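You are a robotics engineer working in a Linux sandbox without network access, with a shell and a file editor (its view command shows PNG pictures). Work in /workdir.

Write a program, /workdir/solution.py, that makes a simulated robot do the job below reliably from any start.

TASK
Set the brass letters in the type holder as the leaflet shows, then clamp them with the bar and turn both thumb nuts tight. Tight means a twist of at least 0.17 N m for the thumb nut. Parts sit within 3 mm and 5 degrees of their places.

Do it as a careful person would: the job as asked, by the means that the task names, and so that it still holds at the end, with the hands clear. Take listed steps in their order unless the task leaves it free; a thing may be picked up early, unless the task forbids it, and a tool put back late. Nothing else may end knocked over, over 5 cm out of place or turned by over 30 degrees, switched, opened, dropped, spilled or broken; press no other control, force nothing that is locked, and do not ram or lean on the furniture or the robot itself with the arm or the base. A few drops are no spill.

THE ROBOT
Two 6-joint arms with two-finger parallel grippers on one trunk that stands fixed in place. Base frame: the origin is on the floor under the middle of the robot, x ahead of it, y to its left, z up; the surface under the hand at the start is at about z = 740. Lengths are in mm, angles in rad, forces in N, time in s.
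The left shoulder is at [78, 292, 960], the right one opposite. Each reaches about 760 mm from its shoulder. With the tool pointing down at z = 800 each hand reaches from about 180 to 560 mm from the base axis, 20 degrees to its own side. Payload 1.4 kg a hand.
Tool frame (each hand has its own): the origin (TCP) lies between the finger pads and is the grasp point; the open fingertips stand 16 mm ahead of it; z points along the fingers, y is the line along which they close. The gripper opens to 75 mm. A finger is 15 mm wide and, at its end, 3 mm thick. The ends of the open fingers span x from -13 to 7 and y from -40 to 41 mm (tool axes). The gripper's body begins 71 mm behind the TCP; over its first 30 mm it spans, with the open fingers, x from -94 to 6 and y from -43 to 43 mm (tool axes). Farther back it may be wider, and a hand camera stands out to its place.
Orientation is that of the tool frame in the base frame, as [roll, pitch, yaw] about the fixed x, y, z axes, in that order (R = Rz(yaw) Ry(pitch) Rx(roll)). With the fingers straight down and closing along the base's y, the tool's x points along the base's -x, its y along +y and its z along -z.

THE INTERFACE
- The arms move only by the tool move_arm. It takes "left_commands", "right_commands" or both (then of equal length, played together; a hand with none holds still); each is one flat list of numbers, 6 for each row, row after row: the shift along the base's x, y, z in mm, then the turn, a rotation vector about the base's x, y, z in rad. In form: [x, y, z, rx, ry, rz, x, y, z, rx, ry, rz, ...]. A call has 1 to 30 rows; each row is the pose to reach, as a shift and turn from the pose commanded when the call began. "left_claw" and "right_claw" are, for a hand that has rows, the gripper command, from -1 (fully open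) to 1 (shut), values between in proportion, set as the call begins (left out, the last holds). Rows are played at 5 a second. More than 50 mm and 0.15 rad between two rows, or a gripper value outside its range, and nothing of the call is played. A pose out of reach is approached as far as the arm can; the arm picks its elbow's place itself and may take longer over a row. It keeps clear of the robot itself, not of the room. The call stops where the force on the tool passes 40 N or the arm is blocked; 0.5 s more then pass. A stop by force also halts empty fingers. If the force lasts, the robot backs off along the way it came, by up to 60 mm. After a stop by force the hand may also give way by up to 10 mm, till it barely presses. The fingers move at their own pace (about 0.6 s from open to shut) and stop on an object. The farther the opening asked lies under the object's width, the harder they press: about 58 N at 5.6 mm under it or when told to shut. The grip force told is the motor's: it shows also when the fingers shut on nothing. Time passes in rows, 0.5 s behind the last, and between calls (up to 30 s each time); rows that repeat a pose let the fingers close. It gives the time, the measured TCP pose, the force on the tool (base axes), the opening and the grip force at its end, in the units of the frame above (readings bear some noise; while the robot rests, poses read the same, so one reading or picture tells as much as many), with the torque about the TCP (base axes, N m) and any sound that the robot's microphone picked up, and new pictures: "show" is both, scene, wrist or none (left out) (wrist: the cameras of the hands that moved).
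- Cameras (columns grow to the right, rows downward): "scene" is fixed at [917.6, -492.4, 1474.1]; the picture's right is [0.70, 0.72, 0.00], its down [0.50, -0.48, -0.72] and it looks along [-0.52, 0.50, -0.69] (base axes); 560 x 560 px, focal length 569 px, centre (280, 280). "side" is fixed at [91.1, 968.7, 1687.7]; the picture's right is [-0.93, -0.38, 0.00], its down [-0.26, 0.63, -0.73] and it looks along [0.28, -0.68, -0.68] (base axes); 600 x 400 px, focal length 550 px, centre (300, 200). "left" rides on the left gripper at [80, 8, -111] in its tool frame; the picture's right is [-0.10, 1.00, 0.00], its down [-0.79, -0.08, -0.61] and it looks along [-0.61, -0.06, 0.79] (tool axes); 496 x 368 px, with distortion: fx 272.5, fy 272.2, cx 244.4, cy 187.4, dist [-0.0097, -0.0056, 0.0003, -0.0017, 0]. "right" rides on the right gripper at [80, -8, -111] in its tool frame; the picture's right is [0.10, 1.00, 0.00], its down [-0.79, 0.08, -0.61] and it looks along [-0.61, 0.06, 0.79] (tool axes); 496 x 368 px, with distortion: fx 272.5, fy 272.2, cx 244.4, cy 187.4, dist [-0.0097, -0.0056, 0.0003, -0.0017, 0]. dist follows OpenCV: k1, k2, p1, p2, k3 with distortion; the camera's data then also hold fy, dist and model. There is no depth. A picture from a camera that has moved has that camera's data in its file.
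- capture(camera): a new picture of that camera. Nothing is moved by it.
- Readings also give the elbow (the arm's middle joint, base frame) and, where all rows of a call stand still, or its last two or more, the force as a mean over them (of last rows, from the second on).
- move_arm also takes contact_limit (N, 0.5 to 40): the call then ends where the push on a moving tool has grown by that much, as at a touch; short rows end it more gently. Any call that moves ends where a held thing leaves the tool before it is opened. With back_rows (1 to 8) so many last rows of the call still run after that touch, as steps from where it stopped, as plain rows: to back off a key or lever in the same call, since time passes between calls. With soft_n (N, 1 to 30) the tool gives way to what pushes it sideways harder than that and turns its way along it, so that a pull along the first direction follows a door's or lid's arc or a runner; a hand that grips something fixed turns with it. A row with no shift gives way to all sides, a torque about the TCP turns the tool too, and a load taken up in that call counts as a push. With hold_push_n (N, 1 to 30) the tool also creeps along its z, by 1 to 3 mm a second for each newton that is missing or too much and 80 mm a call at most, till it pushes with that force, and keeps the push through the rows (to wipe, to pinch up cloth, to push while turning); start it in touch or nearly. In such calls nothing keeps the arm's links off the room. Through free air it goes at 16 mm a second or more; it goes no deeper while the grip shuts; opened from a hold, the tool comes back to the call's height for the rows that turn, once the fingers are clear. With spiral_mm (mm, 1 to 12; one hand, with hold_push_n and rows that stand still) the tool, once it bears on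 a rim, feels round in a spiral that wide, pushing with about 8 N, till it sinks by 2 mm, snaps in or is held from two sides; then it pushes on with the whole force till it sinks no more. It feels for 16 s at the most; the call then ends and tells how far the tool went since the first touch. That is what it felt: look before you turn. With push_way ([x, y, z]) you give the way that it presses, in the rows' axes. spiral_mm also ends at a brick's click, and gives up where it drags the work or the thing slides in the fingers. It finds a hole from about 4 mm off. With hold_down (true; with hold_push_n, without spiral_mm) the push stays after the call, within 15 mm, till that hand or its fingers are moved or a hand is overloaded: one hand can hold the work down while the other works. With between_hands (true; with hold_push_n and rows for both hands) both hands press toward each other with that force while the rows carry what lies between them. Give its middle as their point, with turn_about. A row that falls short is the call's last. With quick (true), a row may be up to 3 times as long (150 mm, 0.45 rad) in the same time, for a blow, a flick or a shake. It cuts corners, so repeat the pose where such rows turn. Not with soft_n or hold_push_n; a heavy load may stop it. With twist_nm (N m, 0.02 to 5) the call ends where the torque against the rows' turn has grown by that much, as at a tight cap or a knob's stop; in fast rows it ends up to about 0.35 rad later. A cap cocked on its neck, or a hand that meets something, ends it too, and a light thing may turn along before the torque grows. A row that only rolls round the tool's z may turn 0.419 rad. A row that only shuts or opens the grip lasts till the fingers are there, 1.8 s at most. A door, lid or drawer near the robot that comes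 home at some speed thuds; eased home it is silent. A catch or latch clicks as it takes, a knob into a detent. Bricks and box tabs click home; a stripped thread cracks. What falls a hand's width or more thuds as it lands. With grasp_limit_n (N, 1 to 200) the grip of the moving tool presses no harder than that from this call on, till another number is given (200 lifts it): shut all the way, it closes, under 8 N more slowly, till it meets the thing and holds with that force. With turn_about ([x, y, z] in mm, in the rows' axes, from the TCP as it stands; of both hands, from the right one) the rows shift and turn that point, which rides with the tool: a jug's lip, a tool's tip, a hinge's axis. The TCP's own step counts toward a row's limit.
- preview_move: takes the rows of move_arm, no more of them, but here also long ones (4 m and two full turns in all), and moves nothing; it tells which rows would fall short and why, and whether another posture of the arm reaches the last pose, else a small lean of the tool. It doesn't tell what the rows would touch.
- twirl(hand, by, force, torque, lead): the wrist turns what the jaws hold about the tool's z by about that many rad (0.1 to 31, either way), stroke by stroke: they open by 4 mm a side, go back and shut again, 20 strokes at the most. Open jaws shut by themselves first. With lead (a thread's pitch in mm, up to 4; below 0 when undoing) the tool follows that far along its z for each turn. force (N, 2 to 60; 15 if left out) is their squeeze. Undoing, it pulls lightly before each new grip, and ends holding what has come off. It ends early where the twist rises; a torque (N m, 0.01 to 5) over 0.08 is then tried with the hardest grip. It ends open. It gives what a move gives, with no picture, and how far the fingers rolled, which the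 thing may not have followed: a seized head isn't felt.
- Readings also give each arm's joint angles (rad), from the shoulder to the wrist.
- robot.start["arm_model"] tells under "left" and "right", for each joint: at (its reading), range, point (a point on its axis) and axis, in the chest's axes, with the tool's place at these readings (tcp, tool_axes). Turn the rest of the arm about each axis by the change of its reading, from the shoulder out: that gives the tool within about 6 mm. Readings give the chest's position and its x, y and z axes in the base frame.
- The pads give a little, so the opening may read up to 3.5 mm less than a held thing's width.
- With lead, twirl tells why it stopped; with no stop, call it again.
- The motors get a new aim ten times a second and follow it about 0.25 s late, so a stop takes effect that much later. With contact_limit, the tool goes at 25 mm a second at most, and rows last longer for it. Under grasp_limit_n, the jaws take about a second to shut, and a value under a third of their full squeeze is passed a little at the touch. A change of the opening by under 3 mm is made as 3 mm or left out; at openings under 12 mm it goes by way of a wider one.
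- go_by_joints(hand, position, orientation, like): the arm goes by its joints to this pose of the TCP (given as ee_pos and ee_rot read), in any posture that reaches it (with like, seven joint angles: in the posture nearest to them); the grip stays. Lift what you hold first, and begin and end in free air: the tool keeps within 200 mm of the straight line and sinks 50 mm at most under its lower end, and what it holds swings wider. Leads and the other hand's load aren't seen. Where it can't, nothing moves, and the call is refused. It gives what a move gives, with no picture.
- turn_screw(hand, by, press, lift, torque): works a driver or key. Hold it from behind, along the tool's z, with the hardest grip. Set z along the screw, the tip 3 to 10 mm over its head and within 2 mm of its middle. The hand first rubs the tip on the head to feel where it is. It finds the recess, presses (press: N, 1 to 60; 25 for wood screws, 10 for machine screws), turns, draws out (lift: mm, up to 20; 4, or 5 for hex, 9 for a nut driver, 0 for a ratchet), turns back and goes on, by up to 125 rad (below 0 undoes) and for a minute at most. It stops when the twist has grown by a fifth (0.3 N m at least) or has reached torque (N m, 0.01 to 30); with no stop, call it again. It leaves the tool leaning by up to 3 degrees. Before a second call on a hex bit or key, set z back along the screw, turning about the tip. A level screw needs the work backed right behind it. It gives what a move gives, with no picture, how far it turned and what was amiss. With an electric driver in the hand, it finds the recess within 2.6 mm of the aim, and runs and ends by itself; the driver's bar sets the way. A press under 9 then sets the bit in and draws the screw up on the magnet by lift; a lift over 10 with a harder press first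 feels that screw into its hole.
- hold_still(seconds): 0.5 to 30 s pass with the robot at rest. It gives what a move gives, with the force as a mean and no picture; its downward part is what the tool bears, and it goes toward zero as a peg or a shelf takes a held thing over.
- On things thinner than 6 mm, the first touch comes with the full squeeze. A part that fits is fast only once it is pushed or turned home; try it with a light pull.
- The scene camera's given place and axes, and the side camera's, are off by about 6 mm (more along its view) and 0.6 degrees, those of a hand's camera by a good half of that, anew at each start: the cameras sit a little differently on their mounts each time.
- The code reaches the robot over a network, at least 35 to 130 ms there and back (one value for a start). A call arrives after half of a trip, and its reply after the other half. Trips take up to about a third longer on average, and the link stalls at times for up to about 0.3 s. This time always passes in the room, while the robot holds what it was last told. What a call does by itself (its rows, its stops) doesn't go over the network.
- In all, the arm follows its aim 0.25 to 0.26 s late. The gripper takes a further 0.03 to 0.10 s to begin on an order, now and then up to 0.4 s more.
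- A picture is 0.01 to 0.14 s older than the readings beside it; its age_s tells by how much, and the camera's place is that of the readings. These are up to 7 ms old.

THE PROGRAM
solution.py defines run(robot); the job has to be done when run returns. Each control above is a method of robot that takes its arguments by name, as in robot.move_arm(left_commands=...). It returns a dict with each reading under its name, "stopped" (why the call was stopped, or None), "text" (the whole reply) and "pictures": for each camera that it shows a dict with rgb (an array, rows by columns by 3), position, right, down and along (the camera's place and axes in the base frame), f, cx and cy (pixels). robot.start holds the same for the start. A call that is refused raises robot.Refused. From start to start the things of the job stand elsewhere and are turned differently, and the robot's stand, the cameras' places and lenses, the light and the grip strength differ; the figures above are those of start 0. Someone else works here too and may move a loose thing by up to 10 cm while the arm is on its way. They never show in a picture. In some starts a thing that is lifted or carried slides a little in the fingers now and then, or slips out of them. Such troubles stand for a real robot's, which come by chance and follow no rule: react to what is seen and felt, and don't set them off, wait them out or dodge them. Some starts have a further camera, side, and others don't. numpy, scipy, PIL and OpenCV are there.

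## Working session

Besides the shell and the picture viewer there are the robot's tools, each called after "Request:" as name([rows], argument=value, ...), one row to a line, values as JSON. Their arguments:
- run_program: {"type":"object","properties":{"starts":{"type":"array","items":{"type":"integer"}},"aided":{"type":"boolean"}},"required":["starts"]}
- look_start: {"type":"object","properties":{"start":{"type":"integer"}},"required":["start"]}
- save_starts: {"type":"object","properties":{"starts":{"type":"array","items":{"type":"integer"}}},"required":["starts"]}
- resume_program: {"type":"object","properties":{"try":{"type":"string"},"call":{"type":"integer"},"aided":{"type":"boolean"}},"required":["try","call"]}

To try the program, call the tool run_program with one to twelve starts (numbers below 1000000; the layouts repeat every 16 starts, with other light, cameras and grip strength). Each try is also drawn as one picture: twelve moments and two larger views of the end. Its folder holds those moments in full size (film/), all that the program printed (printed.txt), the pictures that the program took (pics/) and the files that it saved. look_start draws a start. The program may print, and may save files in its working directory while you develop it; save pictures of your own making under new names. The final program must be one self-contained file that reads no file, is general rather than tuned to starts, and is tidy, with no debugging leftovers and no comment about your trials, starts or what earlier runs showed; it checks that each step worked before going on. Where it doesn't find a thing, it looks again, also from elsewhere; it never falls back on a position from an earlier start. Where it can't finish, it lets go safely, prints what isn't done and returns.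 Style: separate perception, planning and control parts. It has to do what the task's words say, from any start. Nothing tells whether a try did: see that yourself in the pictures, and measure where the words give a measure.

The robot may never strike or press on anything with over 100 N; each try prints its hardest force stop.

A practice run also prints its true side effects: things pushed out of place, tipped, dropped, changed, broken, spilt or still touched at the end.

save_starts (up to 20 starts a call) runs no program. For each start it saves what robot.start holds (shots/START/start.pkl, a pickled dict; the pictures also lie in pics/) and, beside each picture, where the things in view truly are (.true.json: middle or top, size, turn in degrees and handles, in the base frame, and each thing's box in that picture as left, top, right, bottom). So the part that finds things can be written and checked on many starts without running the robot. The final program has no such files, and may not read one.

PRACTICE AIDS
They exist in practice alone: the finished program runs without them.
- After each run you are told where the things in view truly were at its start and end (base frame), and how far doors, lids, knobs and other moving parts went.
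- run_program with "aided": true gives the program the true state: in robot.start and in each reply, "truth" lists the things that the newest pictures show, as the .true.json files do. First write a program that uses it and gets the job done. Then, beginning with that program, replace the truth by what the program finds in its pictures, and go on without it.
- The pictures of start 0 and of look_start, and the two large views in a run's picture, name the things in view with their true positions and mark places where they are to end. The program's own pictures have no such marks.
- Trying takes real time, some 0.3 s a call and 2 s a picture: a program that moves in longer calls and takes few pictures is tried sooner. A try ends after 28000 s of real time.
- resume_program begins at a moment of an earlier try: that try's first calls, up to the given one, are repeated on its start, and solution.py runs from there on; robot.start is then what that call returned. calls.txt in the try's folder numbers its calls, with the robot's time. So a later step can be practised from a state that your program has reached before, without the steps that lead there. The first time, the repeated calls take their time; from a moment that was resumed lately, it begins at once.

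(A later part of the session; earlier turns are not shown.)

```bash
cd /workdir && cat src/30_view.py src/45_world.py
```

```text
# ======================================================================================
# Perception: pictures, edges, and where the hands and the fixtures truly are
# ======================================================================================


def camera_pose(picture):
    axes = np.array([picture["right"], picture["down"], picture["along"]]).T
    return pose(picture["position"], Rotation.from_matrix(axes).as_rotvec())


def is_blue(rgb):
    return rgb[..., 2] > 1.05 * rgb[..., 0] + 7


def is_red(rgb):
    return rgb[..., 0] - rgb[..., 1] > 3 * abs(rgb[..., 1] - rgb[..., 2]) + 0.15 * rgb[..., 0] + 8


def brassiness(rgb):
    """About 1 on brass, 0 on grey, felt and wood."""
    red, green, blue = np.moveaxis(rgb, -1, 0)
    yellow = (green - blue - 0.7 * np.maximum(red - green, 0)) / (np.minimum(green, 150) + 25)
    return np.clip((yellow - 0.06) / 0.12, 0, 1) * (red > 0.9 * green)


class View:
    """One picture of a hand's camera. `camera` and `tool` are set by the calibration."""

    def __init__(self, picture, side, opening):
        self.side, self.opening = side, opening
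        self.focal = np.array([picture["f"], picture.get("fy", picture["f"])])
        self.centre = np.array([picture["cx"], picture["cy"]]) - 0.5
        self.dist = picture.get("dist", np.zeros(5))
        rgb = cv2.GaussianBlur(np.asarray(picture["rgb"], np.float32), (0, 0), 0.6)
        some = rgb[::4, ::4].reshape(-1, 3) + 1
        grey = some[(some.min(1) > 60) & (some.max(1) < np.minimum(1.35 * some.min(1), 250))]
        cast = np.median(grey / grey.mean(1, keepdims=True), 0) if len(grey) > 200 else np.ones(3)
        self.rgb = (rgb / cast).astype(np.float32)
        self.size = np.array(rgb.shape[1::-1])
        glare = np.minimum(rgb[..., 0], rgb[..., 1]) > 246
        self.rgb[glare, 2] = np.minimum(self.rgb[glare, 2], 0.8 * self.rgb[glare, 1])
        self.rgb[glare, 0] = self.rgb[glare, 1]
        self.brass = brassiness(self.rgb)
        self.camera = self.tool = np.eye(4)
        self.hidden = np.zeros(rgb.shape[:2], np.uint8)

    @property
    def eye(self):
        return self.camera[:3, 3]

    def _distort(self, flat):
        x, y = flat[..., 0], flat[..., 1]
        k1, k2, p1, p2 = self.dist[:4]
        r = x * x + y * y
        radial = 1 + k1 * r + k2 * r * r
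        return np.stack([x * radial + 2 * p1 * x * y + p2 * (r + 2 * x * x),
                         y * radial + 2 * p2 * x * y + p1 * (r + 2 * y * y)], -1)

    def project(self, points):
        local = (points - self.eye) @ self.camera[:3, :3]
        flat = np.clip(local[..., :2] / np.maximum(local[..., 2:], 1e-3), -2, 2)
        return self._distort(flat) * self.focal + self.centre

    def slope(self, points):
        """How the pixels of points move with the points."""
        local = (points - self.eye) @ self.camera[:3, :3]
        depth = np.maximum(local[..., 2:], 1.0)
        axes = self.camera[:3, :3].T
        return (axes[:2] - (local[..., :2] / depth)[..., None] * axes[2]) * (self.focal / depth)[..., None]

    def on_level(self, pixels, z):
        """Where the rays through pixels meet a level plane."""
        seen = flat = (np.asarray(pixels, float) - self.centre) / self.focal
        for _ in range(2):
            flat = flat + seen - self._distort(flat)
        rays = np.concatenate([flat, np.ones_like(flat[..., :1])], -1) @ self.camera[:3, :3].T
        return self.eye + rays * ((z - self.eye[2]) / np.minimum(rays[..., 2], -1e-3))[..., None]

    def sample(self, image, pixels):
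        where = pixels.reshape(-1, 2).astype(np.float32)
        count = len(where)
        where = np.resize(where, (count // 512 + 1, 512, 2))
        values = cv2.remap(image, where, None, cv2.INTER_LINEAR, borderMode=cv2.BORDER_REPLICATE)
        return values.reshape(-1, *image.shape[2:])[:count].reshape(pixels.shape[:-1] + image.shape[2:])

    def shows(self, pixels, hidden=None):
        """Whether pixels lie in the picture and are not hidden."""
        inside = ((pixels > 2) & (pixels < self.size - 3)).all(-1)
        spot = np.clip(np.round(pixels).astype(int), 0, self.size - 1)
        return inside & ((self.hidden if hidden is None else hidden)[spot[..., 1], spot[..., 0]] == 0)

    def paint(self, solids, grow=0):
        """The pixels covered by convex solids, each given by its corners."""
        mask = np.zeros_like(self.hidden)
        for corners in solids:
            hull = cv2.convexHull((self.project(corners) * 8).astype(np.int32))
            cv2.fillConvexPoly(mask, hull, 1, shift=3)
        return cv2.dilate(mask, np.ones((2 * grow + 1,) * 2, np.uint8)) if grow else mask

    def trace(self, outline, reach, hidden=None):
        """Search across each point of an outline for its edge: which were found, where, and the normals."""
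        pixels, slope = self.project(outline.points), self.slope(outline.points)
        along = (slope @ outline.along[..., None])[..., 0]
        normal = unit(along[:, ::-1] * (1, -1))
        normal *= np.sign(np.einsum("ni,nij,nj->n", normal, slope, outline.outward))[:, None]
        steps = np.arange(-np.ceil(reach) - 2, np.ceil(reach) + 2.1, 0.5)
        spots = pixels[:, None] + steps[:, None] * normal[:, None]
        colours, kind = self.sample(self.rgb, spots), outline.kind[:, None]
        profile = np.einsum("nsc,nc->ns", colours, EDGE_COLOURS[outline.kind])
        rise = (profile[:, 2:] - profile[:, :-2])[:, 3:-3]
        inner, outer = colours[:, :-8], colours[:, 8:]
        fits = np.select([kind == BLUE, kind == RED, kind == BRASS],
                         [is_blue(inner) & ~is_blue(outer), is_red(colours[:, 1:-7]),
                          brassiness(inner) > brassiness(outer) + 0.3], True)
        rows = np.arange(len(rise))
        best = np.argmax((rise * fits * (1 - 0.3 * (steps[4:-4] / reach) ** 2))[:, 1:-1], 1) + 1
        before, peak, after = rise[rows, best - 1], rise[rows, best], rise[rows, best + 1]
        offset = steps[4:-4][best] + 0.25 * (before - after) / np.minimum(before - 2 * peak + after, -1e-6)
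        found = pixels + offset[:, None] * normal
        good = fits[rows, best] & (peak >= np.maximum(before, after)) & (peak > 3)
        return good & self.shows(pixels, hidden) & self.shows(found, hidden), found, normal

    def misfit(self, points, found, normal):
        """Distances (pixels) of points from their edges, and how these change with the points."""
        return ((self.project(points) - found) * normal).sum(-1), (normal[:, None] @ self.slope(points))[:, 0]


def trust(residual, scale):
    """Weights that shut out what fits badly."""
    return 1 / (1 + (residual / scale) ** 2) ** 2


def find_patch(views, is_colour, half, z, cell, near=None):
    """Best place for a coloured rectangle on a level plane: x, y, yaw, and the share of it seen."""
    xs, ys = np.arange(60, 860, cell), np.arange(-800, 800, cell)
    points = grid(xs, ys, [z]).reshape(len(xs), len(ys), 3)
    votes, count = np.zeros((2, len(xs), len(ys)), np.float32)
    for view in views:
        pixels = view.project(points)
        seen = view.shows(pixels)
        votes += seen * np.where(is_colour(view.sample(view.rgb, pixels)), 1.0, -0.4)
        count += seen
    votes /= np.maximum(count, 1)
    if near is not None:
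        votes[~near(points)] = 0
    span = np.arange(-(int(norm(half) / cell) + 6), int(norm(half) / cell) + 7) * cell
    best = (0, 0, 0, -1)
    for yaw in np.arange(-24, 25, 2) * DEG:
        local = abs(grid(span, span, [0]) @ spin(Z, yaw)[:3, :3])[:, :2].reshape(len(span), len(span), 2)
        inside, band = (local < half).all(-1), (local < np.add(half, 4 * cell)).all(-1)
        kernel = (inside / inside.sum() - 0.5 * (band & ~inside) / max(inside.sum(), (band & ~inside).sum()))
        score = cv2.filter2D(votes, -1, kernel.astype(np.float32), borderType=cv2.BORDER_CONSTANT)
        i, j = np.unravel_index(np.argmax(score), score.shape)
        best = max(best, (xs[i], ys[j], yaw, score[i, j]), key=lambda entry: entry[3])
    return np.array(best[:3]), best[3]


class Calibration:
    """Least-squares estimate of the arms' errors, the cameras' mounts and the fixtures' places.

    Each arm has joint offsets, joint flex under load, backlash, a step of its base and a step of
    its camera. Each fixture (holder, left tray, right tray) has x, y and yaw.
    """

    SPREAD = np.r_[np.full(6, 2.5 * DEG), np.array([0.01, 0.1, 0.2, 0.5, 0.5, 0.5]) * DEG, np.full(6, 0.04 * DEG),
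                   10, 10, 10, DEG, DEG, DEG, 4, 4, 4, np.full(3, 0.4 * DEG)]
    USUAL = np.r_[np.zeros(6), 0, 0.03, 0.02, 0.3, 0.3, 0, -0.13, -0.04, 0, -0.03, -0.07, -0.04, np.zeros(12)] * DEG
    PART = {"left": slice(0, 30), "right": slice(30, 60)}
    EDGE_NOISE = 0.8  # pixels; neighbouring edge points err together, so more than one point's noise

    def __init__(self, chains, mounts):
        self.chains, self.mounts = chains, mounts
        self.expected = np.r_[self.USUAL, self.USUAL, np.zeros(9)]
        self.x = self.expected.copy()
        self.prior = np.diag(np.r_[self.SPREAD, self.SPREAD, np.tile([60, 60, 0.2], 3)] ** -2.0)
        self.cov = inv(self.prior)
        self.known, self.fingers_seen = [False] * 3, set()
        self.records = {side: [] for side in SIDES}

    def fixture(self, index, x=None):
        px, py, yaw = (self.x[60:] if x is None else x)[3 * index:3 * index + 3]
        return pose((px, py, TABLE), yaw * Z)

    def add_fixture(self, index, place):
        self.x[60 + 3 * index:63 + 3 * index] = self.expected[60 + 3 * index:63 + 3 * index] = place
        self.known[index] = True

    def mount(self, side):
        return nudge(self.mounts[side], self.x[self.PART[side]][24:])

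    def _stand(self, side):
        base = pose(self.chains[side].base)
        return nudge(base, self.x[self.PART[side]][18:24]) @ inv(base)

    def _error(self, side, q, lash):
        x, torque = self.x[self.PART[side]], self.chains[side].mechanics(q)[2]
        return x[:6] + x[6:12] * torque + x[12:18] * lash, torque

    def tool(self, side, q, lash=0.0):
        """The true tool pose at these joint readings."""
        return self._stand(side) @ self.chains[side].tool(q + self._error(side, q, lash)[0])

    def joints(self, side, tool):
        """The joint readings at which the tool truly has this pose (NaN if out of reach)."""
        q = self.chains[side].joints(inv(self._stand(side)) @ tool)
        rough = np.nan_to_num(q) - self.x[self.PART[side]][:6]
        return q - self._error(side, rough, 0.0)[0]

    def _predict(self, side, q, lash):
        """Camera poses, their derivatives by the arm's unknowns, and the scatter of single poses."""
        error, torque = self._error(side, q, lash)
        tool, jacobian, _ = self.chains[side].mechanics(q + error)
        tool = self._stand(side) @ tool
        camera = tool @ self.mount(side)

        def relay(origin):
            turning = np.broadcast_to(np.eye(6)[3:], q.shape[:-1] + (3, 6))
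            return np.concatenate([lever(camera[..., :3, 3] - origin), turning], -2)

        joints = relay(tool[..., :3, 3]) @ jacobian
        mount = np.zeros_like(joints)
        mount[..., :3, :3] = mount[..., 3:, 3:] = tool[..., :3, :3]
        basis = np.concatenate([joints, joints * torque[..., None, :], joints * lash[..., None, :],
                                relay(self.chains[side].base), mount], -1)
        scatter = joints @ np.swapaxes(joints, -1, -2) * (0.08 * DEG) ** 2
        return camera, basis, scatter + np.diag(np.repeat([0.3, 0.04 * DEG], 3) ** 2)

    def _place(self, view, camera):
        view.camera, view.tool = camera, camera @ inv(self.mount(view.side))

    def foresee(self, view, q, lash):
        """Give a view the camera pose that the readings alone suggest."""
        self._place(view, self._predict(view.side, q, lash)[0])
        solids = [carry(view.tool, solid) for solid in hand_solids(view.opening)]
        view.hidden = view.paint(solids, 2 if view.side in self.fingers_seen else 12)

    def locate(self, view, q, lash, covers=(), hint=None):
        """Fit a view to the fixtures' edges and learn from it. Gives the number of edge points that fit.

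        covers are solids that may hide edges; hint pairs points of the holder with their rough pixels.
        """
        self.foresee(view, q, lash)
        start, basis, scatter = self._predict(view.side, q, lash)
        link = np.zeros((15, 69))
        link[:6, self.PART[view.side]], link[6:, 60:] = basis, np.eye(9)
        cov = link @ self.cov @ link.T
        cov[:6, :6] += scatter
        prior, z = inv(cov), np.zeros(15)
        hidden = view.hidden | view.paint(covers, 3) | cv2.dilate((view.brass > 0.9).astype(np.uint8), None)

        def equations(index, local, found, normal):
            place = self.fixture(index, self.x[60:] + z[6:])
            points = carry(place, local)
            residual, slope = view.misfit(points, found, normal)
            rows = np.zeros((len(points), 15))
            rows[:, :6] = -np.einsum("ni,nij->nj", slope, lever(points - view.eye))
            moves = lever(points - place[:3, 3])[..., [0, 1, 5]]
            rows[:, 6 + 3 * index:9 + 3 * index] = np.einsum("ni,nij->nj", slope, moves)
            return residual, rows

        def improve(matches, scale, noise):
            for _ in range(3):
                residual, rows = map(np.concatenate, zip(*(equations(*match) for match in matches)))
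                weight = trust(residual, scale) / noise ** 2
                info, pull = rows.T @ (rows * weight[:, None]), rows.T @ (weight * residual)
                step = -np.linalg.solve(info + prior, pull + prior @ z)
                z[:] += step
                self._place(view, nudge(start, z[:6]))
            return residual, info, pull + info @ step

        if hint is not None:
            improve([(0, *hint, np.tile(axis, (len(hint[0]), 1))) for axis in np.eye(2)], 500.0, 3.0)
        reaches = (12, 7, 4, 2.5) if hint is not None or len(self.records[view.side]) < 12 else (6, 3, 2)
        for reach in reaches:
            matches = []
            for index in np.flatnonzero(self.known):
                local = FIXTURE_OUTLINES[index]
                outline = local.at(self.fixture(index, self.x[60:] + z[6:]))
                sight = unit(view.eye - outline.points)
                facing = (sight * outline.outward).sum(1)
                clear = np.select([outline.kind == DARK, outline.kind == LIGHT], [facing < -0.03, facing > 0.2], True)
                keep = clear & (sight[:, 2] > 0.3) & ((outline.kind >= BLUE) | (reach < 7))
                good, found, normal = view.trace(outline[keep], reach, hidden)
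                matches.append((index, local.points[keep][good], found[good], normal[good]))
            if sum(len(match[1]) for match in matches) < 15:
                self._place(view, start)
                return 0
            residual, info, pull = improve(matches, max(0.7, reach / 2.5), max(self.EDGE_NOISE, reach / 3))
        fitting = int((abs(residual) < 1).sum())
        if fitting < 0.6 * len(residual) or z @ prior @ z > 150:
            self._place(view, start)
            return 0
        values, vectors = np.linalg.eigh(info)
        strong = values > 1e-4
        root = (vectors * np.sqrt(values * strong)).T
        target = -(vectors.T @ pull) * strong / np.sqrt(np.maximum(values, 1e-4))
        soften = inv(np.linalg.cholesky(np.eye(15) + root[:, :6] @ scatter @ root[:, :6].T))
        self.records[view.side].append((q, lash, view.camera, self.x[60:] + z[6:], soften @ root, soften @ target))
        self.solve()
        self._place(view, view.camera)
        return fitting

    def fit_fingers(self, view):
        """Learn from the fingertips in a view how the camera sits on the hand."""
        local, part = finger_outline(view.opening), self.PART[view.side]
        index = np.arange(part.start + 24, part.stop)
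        prior, step, nothing = inv(self.cov[np.ix_(index, index)]), np.zeros(6), 0 * view.hidden
        for reach in (14, 8, 4, 2, 2):
            view.camera = nudge(self.mounts[view.side], self.x[index] + step)
            good, found, normal = view.trace(local, reach, nothing)
            residual, slope = view.misfit(local.points[good], found[good], normal[good])
            rows = -np.einsum("ni,nij->nj", slope, lever(local.points[good] - view.eye))
            weight = trust(residual, reach) / self.EDGE_NOISE ** 2
            info = rows.T @ (rows * weight[:, None])
            step = step - np.linalg.solve(info + prior, rows.T @ (weight * residual) + prior @ step)
        if (abs(residual) < 1).sum() < 0.7 * len(local.points):
            return False
        total = self.prior @ self.expected
        total[index] += (info + prior) @ step + info @ self.x[index]
        self.prior[np.ix_(index, index)] += info
        self.expected = np.linalg.solve(self.prior, total)
        self.fingers_seen.add(view.side)
        self.solve()
        return True

    def solve(self):
        for _ in range(2):
            info, pull = self.prior.copy(), self.prior @ (self.x - self.expected)
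            for side, records in self.records.items():
                if not records:
                    continue
                q, lash, camera, fixtures, root, target = map(np.array, zip(*records))
                predicted, basis, _ = self._predict(side, q, lash)
                away = np.concatenate([gap(predicted, camera), self.x[60:] - fixtures], 1)
                residual = (root @ away[..., None])[..., 0] - target
                rows = np.zeros((len(q), 15, 69))
                rows[..., self.PART[side]], rows[..., 60:] = root[..., :6] @ basis, root[..., 6:]
                weight = np.ones(len(q)) if len(q) < 4 else 1 / (1 + (residual ** 2).sum(1) / 30)
                rows, residual = rows * weight[:, None, None] ** 0.5, residual * weight[:, None] ** 0.5
                rows = rows.reshape(-1, 69)
                info, pull = info + rows.T @ rows, pull + rows.T @ residual.ravel()
            self.cov = inv(info)
            self.x = self.x - self.cov @ pull


class World:
    """What the program believes about the table."""

    def __init__(self, start):
        self.chains = {side: Chain(start, side) for side in SIDES}
        mounts = {}
        for side in SIDES:
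            turn = Rotation.from_euler("xyz", start[f"{side}_ee_rot"]).as_rotvec()
            mounts[side] = inv(pose(start[f"{side}_ee_pos"], turn)) @ camera_pose(start["pictures"][side])
        self.calibration = Calibration(self.chains, mounts)
        self.things = []

    @property
    def holder(self):
        return self.calibration.fixture(0)

    def space(self, without=()):
        solids = robot_solids(self.chains)
        if self.calibration.known[0]:
            solids += leaflet_solids(self.holder)
            solids.append(box(self.holder, (-HOLDER_HALF[0], -HOLDER_HALF[1], 0), (*HOLDER_HALF, SPINE)))
            solids += [box(self.holder, (-3, y - 3, 0), (3, y + 3, STUD_TOP)) for y in (-STUD_Y, STUD_Y)]
        half = np.add(FELT_HALF, TRAY_BORDER)
        for index in (1, 2):
            if self.calibration.known[index]:
                solids.append(box(self.calibration.fixture(index), (*-half, 0), (*half, FELT - TABLE)))
        return Space(solids)
```

```bash
cd /workdir && cat src/50_space.py src/55_route.py src/70_hand.py
```

```text
# ======================================================================================
# Planning: free space
# ======================================================================================


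def box(place, low, high):
    """A box given by its extent in a frame: pose of its middle and half sizes."""
    low, high = np.array(low, float), np.array(high, float)
    return place @ pose((low + high) / 2), (high - low) / 2


def corners(solid):
    return carry(solid[0], grid([-1, 1], [-1, 1], [-1, 1]) * solid[1])


def depth_in(points, solid):
    """Signed distance of points from a box."""
    over = abs((points - solid[0][:3, 3]) @ solid[0][:3, :3]) - solid[1]
    return norm(np.maximum(over, 0)) + np.minimum(over.max(-1), 0)


def hand_points(opening):
    """Balls (x, y, z, radius; tool frame) that stand for the fingers, the gripper and the camera."""
    balls = []
    for z, far, thick in ((15, -6, 2), (8, -10, 4), (0, -16, 5.5), (-10, -25, 8), (-22, -36, 11), (-36, -50, 15),
                          (-50, -68, 22), (-62, -92, 30)):
        xs = np.linspace(6, far, int((6 - far) / (7 if z > -20 else 14)) + 2)
        for y in {opening / 2 + 1, opening / 2 + thick - 1}:
            balls.append(grid(xs, [-y, y], [z], [1 if z > -20 else 3]))
    balls.append(grid(np.linspace(-86, -2, 5), np.linspace(-36, 36, 4), [-80], [10]))
    balls.append(grid([-44], [0], [-115, -145, -175], [33]))
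    balls.append(grid(np.linspace(0, 66, 5), [0], [-126], [9]))
    balls.append([[87, 0, -120, 22]])
    return np.vstack(balls)


class Space:
    """The obstacles round the hands, as boxes."""

    def __init__(self, solids):
        self.solids = list(solids)

    def clearance(self, tools, balls, up_to=30.0):
        """For each tool pose, the least distance of these balls from any obstacle."""
        tools = np.asarray(tools)
        points = carry(tools.reshape(-1, 4, 4), balls[:, :3]).reshape(-1, 3)
        radius = np.tile(balls[:, 3], len(points) // len(balls))
        least = np.minimum(points[:, 2] - TABLE - radius, up_to)
        for solid in self.solids:
            span = corners(solid)
            near = np.flatnonzero(points[:, 2] - radius < span[:, 2].max() + up_to)
            for axis in range(2):
                apart = abs(points[near, axis] - solid[0][axis, 3]) - radius[near]
                near = near[apart < np.ptp(span[:, axis]) / 2 + up_to]
            least[near] = np.minimum(least[near], depth_in(points[near], solid) - radius[near])
        return least.reshape(*tools.shape[:-2], len(balls)).min(-1)


def robot_solids(chains):
    """The plate that carries the arms, and the arms' feet."""
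    solids = [box(np.eye(4), (-150, -440, 790), (163, 440, 863))]
    for chain in chains.values():
        for turn in (0, 45 * DEG):
            solids.append(box(pose(chain.base, turn * Z), (-48, -48, -100), (48, 48, 120)))
    return solids


def leaflet_solids(holder):
    """The leaflet stands behind the holder and leans away from it."""
    return [box(holder @ pose((146, 0, 0), 30 * DEG * Y), (0, -255, -20), (200, 180, 320))]


CRUISE = TABLE + 62  # above this height nothing stands on the table


def joint_line(a, b, step=0.085):
    """Joint path from a to b that starts and ends gently."""
    count = int(np.max(abs(b - a) * [1.3, 1.3, 1.1, 0.8, 0.8, 0.7]) / step * 1.3) + 3
    t = np.arange(1, count + 1) / count
    return a + np.outer(0.4 * t + 0.6 * t * t * (3 - 2 * t), b - a)


def plan_route(calibration, side, space, balls, start, goal):
    """Joint paths from start to goal that keep clear of everything, the best first."""
    chain = calibration.chains[side]
    ends = calibration.tool(side, np.array([start, goal]))
    ways = [[]]
    for shift in ((0, 0, 35), (0, 0, 80), (45, 0, 30), (80, 0, 70)):
        lifted = calibration.joints(side, shifted(ends, shift))
        lifted = [q for q in lifted if chain.slack(q) > 0.03]
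        ways += [[q] for q in lifted] + [lifted]
    for azimuth in (start[0], (start[0] + goal[0]) / 2, goal[0]):
        middle = np.array([azimuth, 0.15, 1.65, 1.15, 0, (start[5] + goal[5]) / 2])
        ways += [way[:1] + [middle] + way[1:] for way in ways[:13:3]]
    needed = min(14.0, space.clearance(ends, balls).min() - 0.5)
    for way in ways:
        stops = [start, *way, goal]
        path = np.vstack([joint_line(a, b) for a, b in zip(stops, stops[1:])])
        tools = calibration.tool(side, path)
        from_ends = norm(tools[:, None, :3, 3] - ends[:, :3, 3]).min(1)
        if (space.clearance(tools, balls) >= np.minimum(needed + 0.2 * from_ends, 16.0)).all():
            yield path


def plan_vantage(calibration, side, space, balls, q, target, distance, sight=-Z, yaw=None):
    """Joint angles from which the camera sees a target well, looking along `sight` if it can; best first."""
    chain, mount = calibration.chains[side], calibration.mount(side)
    yaws, pitches, rolls = (grid(np.arange(-180, 180, 15), np.arange(-45, 46, 10), np.arange(-45, 46, 15)) * DEG).T
    tools = pointing_down((0, 0, 0), yaws, pitches) @ spin(X, rolls)
    ray = unit(np.array([-0.33, 0, 1]))
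    tools[:, :3, 3] = target - tools[:, :3, :3] @ (mount[:3, 3] + distance * ray)
    joints = calibration.joints(side, tools)
    cost = np.arccos(np.clip(tools[:, :3, :3] @ ray @ sight, -1, 1)) + 0.06 * np.nan_to_num(norm(joints - q))
    if yaw is not None:
        cost += 0.5 * abs(np.angle(np.exp(1j * (yaws - yaw))))
    order = [k for k in np.argsort(cost) if chain.slack(joints[k]) > 0.1 and joints[k, 2] > 0.55][:150]
    if not order:
        return []
    low = (carry(tools[order], balls[:, :3])[..., 2] - balls[:, 3]).min(1)
    return joints[order][(space.clearance(tools[order], balls) > 15) & (low > CRUISE - 8)]


# ======================================================================================
# Control: one arm with soft, sticking joints
# ======================================================================================


class Interrupted(Exception):
    """A step did not go as meant; the job looks at things anew."""


class Hand:
    """Moves one arm along joint paths, making up for its friction, and takes its pictures."""

    STIFFNESS = np.array([80.0, 80, 80, 10, 10, 10])  # N m / rad
    SAG = np.array([0, -0.17, -0.18, 0, 0, 0]) * DEG
    SWAY = np.array([1, 1, -1, 1, 1, 1])

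    def __init__(self, robot, side, chain, calibration):
        self.robot, self.side, self.chain, self.calibration = robot, side, chain, calibration
        self.read(robot.start)
        self.aim = chain.tool(self.q)  # the pose last commanded, as far as it is known
        self.aim_known = False
        self.stickiness = np.ones(6)
        self.lash = np.zeros(6)
        self.weight = 0.0

    def read(self, reply):
        get = lambda name: np.array(reply[f"{self.side}_{name}"], float)
        self.q = self.chain.joints(pose(get("ee_pos"), Rotation.from_euler("xyz", get("ee_rot")).as_rotvec()))
        self.opening = float(get("opening"))
        self.reply = reply

    @property
    def tool(self):
        return self.calibration.tool(self.side, self.q, self.lash)

    def joints(self, tool):
        return self.calibration.joints(self.side, tool)

    def friction(self, q):
        """How far each joint trails its command before it moves."""
        usual = np.broadcast_to([0.42, 0.25, 0.85, 0.78, 0.9, 0.7], np.shape(q)).copy()
        usual[..., 1] += 0.112 * abs(self.chain.mechanics(q)[2][..., 1])
        return usual * DEG * self.stickiness

    def lean(self, q, force=(0, 0, 0), torque=(0, 0, 0)):
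        """How far the command must lie from q to bear the load and exert this force and torque."""
        wrench = np.r_[(np.asarray(force, float) + self.weight * Z) / 1000, torque]
        return self.SAG + wrench @ self.chain.mechanics(q)[1] / self.STIFFNESS

    def _rows(self, tools):
        return [float(value) for value in gap(tools, self.aim).ravel()]

    def reaches(self, path):
        """Whether the robot would follow this joint path without meeting itself."""
        some = np.linspace(0, len(path) - 1, min(len(path), 30)).round().astype(int)
        try:
            reply = self.robot.preview_move(**{f"{self.side}_commands": self._rows(self.chain.tool(path[some]))})
        except self.robot.Refused:
            return False
        return "every row is in reach" in reply["text"]

    def play(self, commands, opening=None, **options):
        """Command these joint angles, one a row."""
        commands = np.clip(commands, self.chain.limits[:, 0] + 0.003, self.chain.limits[:, 1] - 0.003)
        tools, last = [], self.aim
        for tool in self.chain.tool(commands):
            step = gap(tool, last)
            count = int(max(norm(step[:3]) / 48, norm(step[3:]) / 0.145)) + 1
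            tools += [nudge(last, step * (k + 1) / count) for k in range(count)]
            last = tool
        if opening is not None:
            options[f"{self.side}_claw"] = float(np.clip(1 - 2 * opening / OPEN, -1, 1))
        for part in np.array_split(np.array(tools), (len(tools) + 29) // 30):
            self.read(self.robot.move_arm(**{f"{self.side}_commands": self._rows(part)}, **options))
            self.aim = part[-1]
            trouble = self.reply["stopped"] or next((text for text in ("out of reach", "short") if text in self.reply["text"]), None)
            if trouble:
                self.aim, self.aim_known = self.chain.tool(self.q + self.SAG), False
                raise Interrupted(f"the {self.side} arm stopped: {trouble}")

    def glide(self, path, opening=None, force=(0, 0, 0), free=True):
        """Follow a joint path, a point a row, leading each joint by its friction."""
        path = np.asarray(path)
        steps = np.diff(np.vstack([self.q, path]), axis=0)
        ahead = steps + np.vstack([steps[1:], 0 * steps[:1]])
        way = np.clip(ahead / (0.12 * DEG), -1, 1)
        commands = path + self.lean(path[-1], force)
        led = commands + 0.85 * way * self.friction(path)
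        self.play([*led, led[-1], led[-1], commands[-1]], opening)
        self.lash = np.where(abs(way[-1]) == 1, way[-1], self.lash)
        if free and self.aim_known and len(path) > 2:
            steady = (abs(way[-3:].sum(0)) == 3) & (abs(steps[-3:].sum(0)) > 1.5 * DEG)
            behind = (path[-1] - self.q) * way[-1] / self.friction(self.q)
            self.stickiness = np.clip(self.stickiness + 0.15 * steady * np.clip(behind, -0.5, 0.5), 0.65, 1.5)

    def shaken(self, q, rows, high=1.55, low=0.7, joints=1.0):
        """Commands that rock the joints about q, ever less, so that friction lets them find it."""
        swing = np.linspace(high, low, rows) * (-1.0) ** (np.arange(rows) // 2)
        return [*(q + swing[:, None] * self.SWAY * joints * self.friction(q)), q]

    def settle(self, q, rows=12, free=True):
        """Come to rest at q, from nearby."""
        self.play(self.shaken(q + self.lean(q), rows))
        self.lash = np.zeros(6)
        if free:
            error = gap(self.chain.tool(self.q), self.chain.tool(q))
            self.aim = nudge(self.aim, error * (0.25 if self.aim_known else 1.0))

    def find_aim(self):
        """Learn, in free air, which pose the arm is commanded to."""
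        while not self.aim_known:
            q = self.q
            self.settle(q, 20)
            self.aim_known = abs(self.q - q).max() < 0.6 * DEG

    def line(self, goal, step=12.0, start=None):
        """Joint path of a straight move to a true tool pose."""
        start = self.tool if start is None else start
        whole = gap(goal, start)
        count = int(max(norm(whole[:3]) / step, norm(whole[3:]) * 250 / step)) + 1
        return self.joints(nudge(start, np.outer(np.arange(1, count + 1) / count, whole)))

    def grip(self, opening, force=200.0, rows=4):
        """Open or shut the fingers while the arm holds still."""
        self.read(self.robot.move_arm(**{f"{self.side}_commands": [0.0] * 6 * rows, "grasp_limit_n": force,
                                         f"{self.side}_claw": float(np.clip(1 - 2 * opening / OPEN, -1, 1))}))

    def picture(self):
        picture = self.robot.capture(camera=self.side)["pictures"][self.side]
        self.q = self.chain.joints(camera_pose(picture) @ inv(self.calibration.mounts[self.side]))
        return picture
```

```bash
cd /workdir && cat src/80_skills.py e1.py dev/rec.py dev/lib.py build.sh
```

```text
# ======================================================================================
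# Control: going about and looking
# ======================================================================================


class Worker:
    """The two hands and the steps they can do."""

    def __init__(self, robot):
        self.robot = robot
        self.world = World(robot.start)
        self.calibration = self.world.calibration
        self.hands = {side: Hand(robot, side, self.world.chains[side], self.calibration) for side in SIDES}
        self.out = set(SIDES)  # hands that are not parked

    def balls(self, hand):
        return hand_points(hand.opening)

    def travel(self, hand, goals, opening=None, without=()):
        """Go to the first of these joint goals that has a clear route. Tells whether one had."""
        for side in self.out - {hand.side}:
            self.park(self.hands[side])
        self.out.add(hand.side)
        return self._move(hand, goals, opening, without)

    def _move(self, hand, goals, opening=None, without=()):
        space, balls = self.world.space(without), self.balls(hand)
        for goal in goals[:12]:
            routes = plan_route(self.calibration, hand.side, space, balls, hand.q, goal)
            for path, _ in zip(routes, range(4)):
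                if hand.reaches(path):
                    hand.glide(path, opening)
                    return True
        return False

    def park(self, hand):
        outward = np.sign(hand.chain.base[1])
        if not self._move(hand, [hand.chain.joints(pointing_down((290, 420 * outward, 960), 0.4 * outward))]):
            raise Interrupted(f"the {hand.side} arm finds no way to its rest")
        self.out.discard(hand.side)

    def look(self, hand):
        view = View(hand.picture(), hand.side, hand.opening)
        view.support = self.calibration.locate(view, hand.q, hand.lash)
        return view

    def look_at(self, hand, target, distance, sight=-Z, yaw=None):
        """Go where the camera sees a point and take a picture; None if this hand cannot."""
        goals = plan_vantage(self.calibration, hand.side, self.world.space(), self.balls(hand), hand.q,
                             np.asarray(target, float), distance, unit(np.asarray(sight, float)), yaw)
        return self.look(hand) if self.travel(hand, goals) else None

    def find_holder(self, hand):
        """Find the holder by its red stripe, and calibrate this hand on it."""
        calibration, outward = self.calibration, np.sign(hand.chain.base[1])
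        places = [self.world.holder[:3, 3]] if calibration.known[0] else []
        places += [(x, y, TABLE) for y in (-50, 150, -250) for x in (440, 540, 340)]
        middle = (STRIPE[0] + STRIPE[1]) / 2
        for place in places:
            goals = plan_vantage(calibration, hand.side, self.world.space(), self.balls(hand), hand.q,
                                 np.subtract(place, (30, 0, 0)), 390, unit(np.array([0.45, -0.25 * outward, -1])), 0.0)
            if not self.travel(hand, goals):
                continue
            hand.find_aim()
            view = View(hand.picture(), hand.side, hand.opening)
            calibration.foresee(view, hand.q, hand.lash)
            found, share = find_patch([view], is_red, np.array([3.1, STRIPE[2]]), TABLE + RAIL, 2.0)
            if share < 0.6:
                continue
            holder = pose((*found[:2], TABLE), found[2] * Z) @ pose((-middle, 0, 0))
            if not any(calibration.records.values()):
                calibration.add_fixture(0, [*holder[:2, 3], found[2]])
            ends = np.array([[middle, y, RAIL] for y in (-100, 100)])
            if calibration.locate(view, hand.q, hand.lash, hint=(ends, view.project(carry(holder, ends)))) > 100:
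                break
        else:
            raise Interrupted("the type holder was not found")
        views = [view]
        for y, distance, sight, yaw in ((0, 300, (0.5, -0.3, -1), 0), (20, 270, (0.2, -0.6, -1), -45),
                                        (0, 220, (0.1, -0.5, -1), -90), (70, 240, (0.5, -0.1, -1), -60),
                                        (60, 220, (0.6, -0.2, -1), 25), (90, 260, (0.3, 0, -1), -10)):
            views.append(self.look_at(hand, carry(self.world.holder, (0, y * outward, RAIL)), distance,
                                      np.multiply(sight, (1, outward, 1)), yaw * outward * DEG))
        return [view for view in views if view]

    def scan_tray(self, hand, turn=0.0):
        """Pictures that cover the tray on this hand's side and the table round it."""
        calibration, outward = self.calibration, np.sign(hand.chain.base[1])
        index, views = 1 + SIDES.index(hand.side), []
        aside = lambda points: carry(inv(self.world.holder), points)[..., 1] * outward > HOLDER_HALF[1]
        for x, y, yaw in ((-30, 290, 0), (-100, 290, 20), (40, 290, -20), (-30, 400, 0), (-30, 220, 0)):
            if calibration.known[index]:
                break
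            views.append(self.look_at(hand, carry(self.world.holder, (x, y * outward, 0)), 400, yaw=yaw * outward * DEG))
            found, share = find_patch([view for view in views if view], is_blue, np.array(FELT_HALF), FELT, 4.0, aside)
            if share > 0.6:
                calibration.add_fixture(index, found)
                views[-1] = self.look(hand)
        if not calibration.known[index]:
            raise Interrupted(f"the {hand.side} tray was not found")
        for x, y in ((-150, -90), (-150, 90), (-20, 100), (120, 90), (120, -90), (-20, -90)):
            target = carry(calibration.fixture(index), (x, y * outward, 20))
            views.append(self.look_at(hand, target, 270, yaw=turn))
        return [view for view in views if view]

    def learn_fingers(self, hand, views):
        """The fingers stay dark while the background changes: fit the camera to their outline."""
        blend = copy(views[0])
        blend.rgb = np.percentile([view.rgb for view in views], 75, axis=0).astype(np.float32)
        return self.calibration.fit_fingers(blend)


def run(robot):
    w=Worker(robot);t0=time.time();cal=w.calibration
    try:
        for side in SIDES[::-1]:
            h=w.hands[side];TAG[0]='holder';V=w.find_holder(h);print(side,'fingers',w.learn_fingers(h,V))
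            TAG[0]='tray';V+=w.scan_tray(h);print([getattr(v,'support',-1) for v in V],h.stickiness,h.reply['clock'],time.time()-t0)
        print(cal.x[60:])
        tr=robot.start['truth'];tr={(t['name'],tuple(t['centre'])):t for t in tr}.values()
        H=[t for t in tr if 'holder' in t['name']][0];M=w.world.holder@pose((-H['centre'][0],-H['centre'][1],-740))
        rng=np.random.default_rng(0)
        for t in sorted(tr,key=lambda t:t['centre'][1]):
            if 'holder' in t['name']:continue
            p=carry(M,t['centre']);h=w.hands['left' if t['centre'][1]>H['centre'][1] else 'right'];TAG[0]=t['name']+str(t['centre'])
            if 'bar' in t['name']:
                for dx in(-100,0,100):w.look_at(h,p+[dx,0,0],200,yaw=rng.uniform(-1,1))
            elif t['tilt']:
                for a in rng.uniform(0,6.3)+np.array([0,2.1,4.2]):w.look_at(h,p,185,(np.cos(a),np.sin(a),-1.3))
                w.look_at(h,p,185)
            else:w.look_at(h,p+[0,0,15],150)
    finally:
        h=w.hands['left'];print(h.reply['clock'],time.time()-t0,[x.stickiness for x in w.hands.values()]);cal.chains=None;dump(w)
# ---- dev only
import pickle,time
np.set_printoptions(precision=2,suppress=True,linewidth=190)
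REC=[];TAG=['']
_pic=Hand.picture
def _picture(self):
    p=_pic(self);REC.append(dict(side=self.side,pic=p,q=self.q.copy(),lash=self.lash.copy(),opening=self.opening,tag=TAG[0],t=self.reply['clock']));return p
Hand.picture=_picture
_loc=Calibration.locate
def _locate(self,view,*a,**k):
    n=_loc(self,view,*a,**k);REC[-1].update(camera=view.camera,tool=view.tool,n=n,x=self.x.copy());return n
Calibration.locate=_locate
def dump(w):
    for r in REC:r['png']=cv2.imencode('.png',r['pic']['rgb'])[1];r['pic']={k:v for k,v in r['pic'].items() if k!='rgb'}
    st={k:v for k,v in w.robot.start.items()}
    pickle.dump(dict(start=st,rec=REC,cal=w.calibration.__dict__),open('rec.pkl','wb'))
import glob,pickle,sys,time
import numpy as np
np.set_printoptions(precision=2,suppress=True,linewidth=190)
for f in sorted(glob.glob('/workdir/src/[1-8]*.py')): exec(compile(open(f).read(),f,'exec'))
sys.path.insert(0,'/workdir')
from mont import mont
def reading(r,side): return pose(r[side+'_ee_pos'],Rotation.from_euler('xyz',r[side+'_ee_rot']).as_rotvec())
def canvas(v,S=2): return cv2.resize(np.clip(v.rgb[:,:,::-1],0,255).astype(np.uint8),None,fx=S,fy=S,interpolation=cv2.INTER_CUBIC)
def dots(im,px,S=2,col=(0,255,0)):
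    for p in np.round((px+.5)*S-.5).astype(int):
        if 0<=p[0]<im.shape[1] and 0<=p[1]<im.shape[0]: im[p[1],p[0]]=col
    return im
def edgeof(im,mask,S=2,col=(255,0,255)):
    m=cv2.resize(mask.astype(np.uint8),None,fx=S,fy=S,interpolation=cv2.INTER_NEAREST);im[cv2.dilate(m,None)!=m]=col;return im
#!/bin/bash
# build.sh [experiment.py]  -> solution.py
cd /workdir; cat src/[1-9]*.py $@ > solution.py; python -m py_compile solution.py
```

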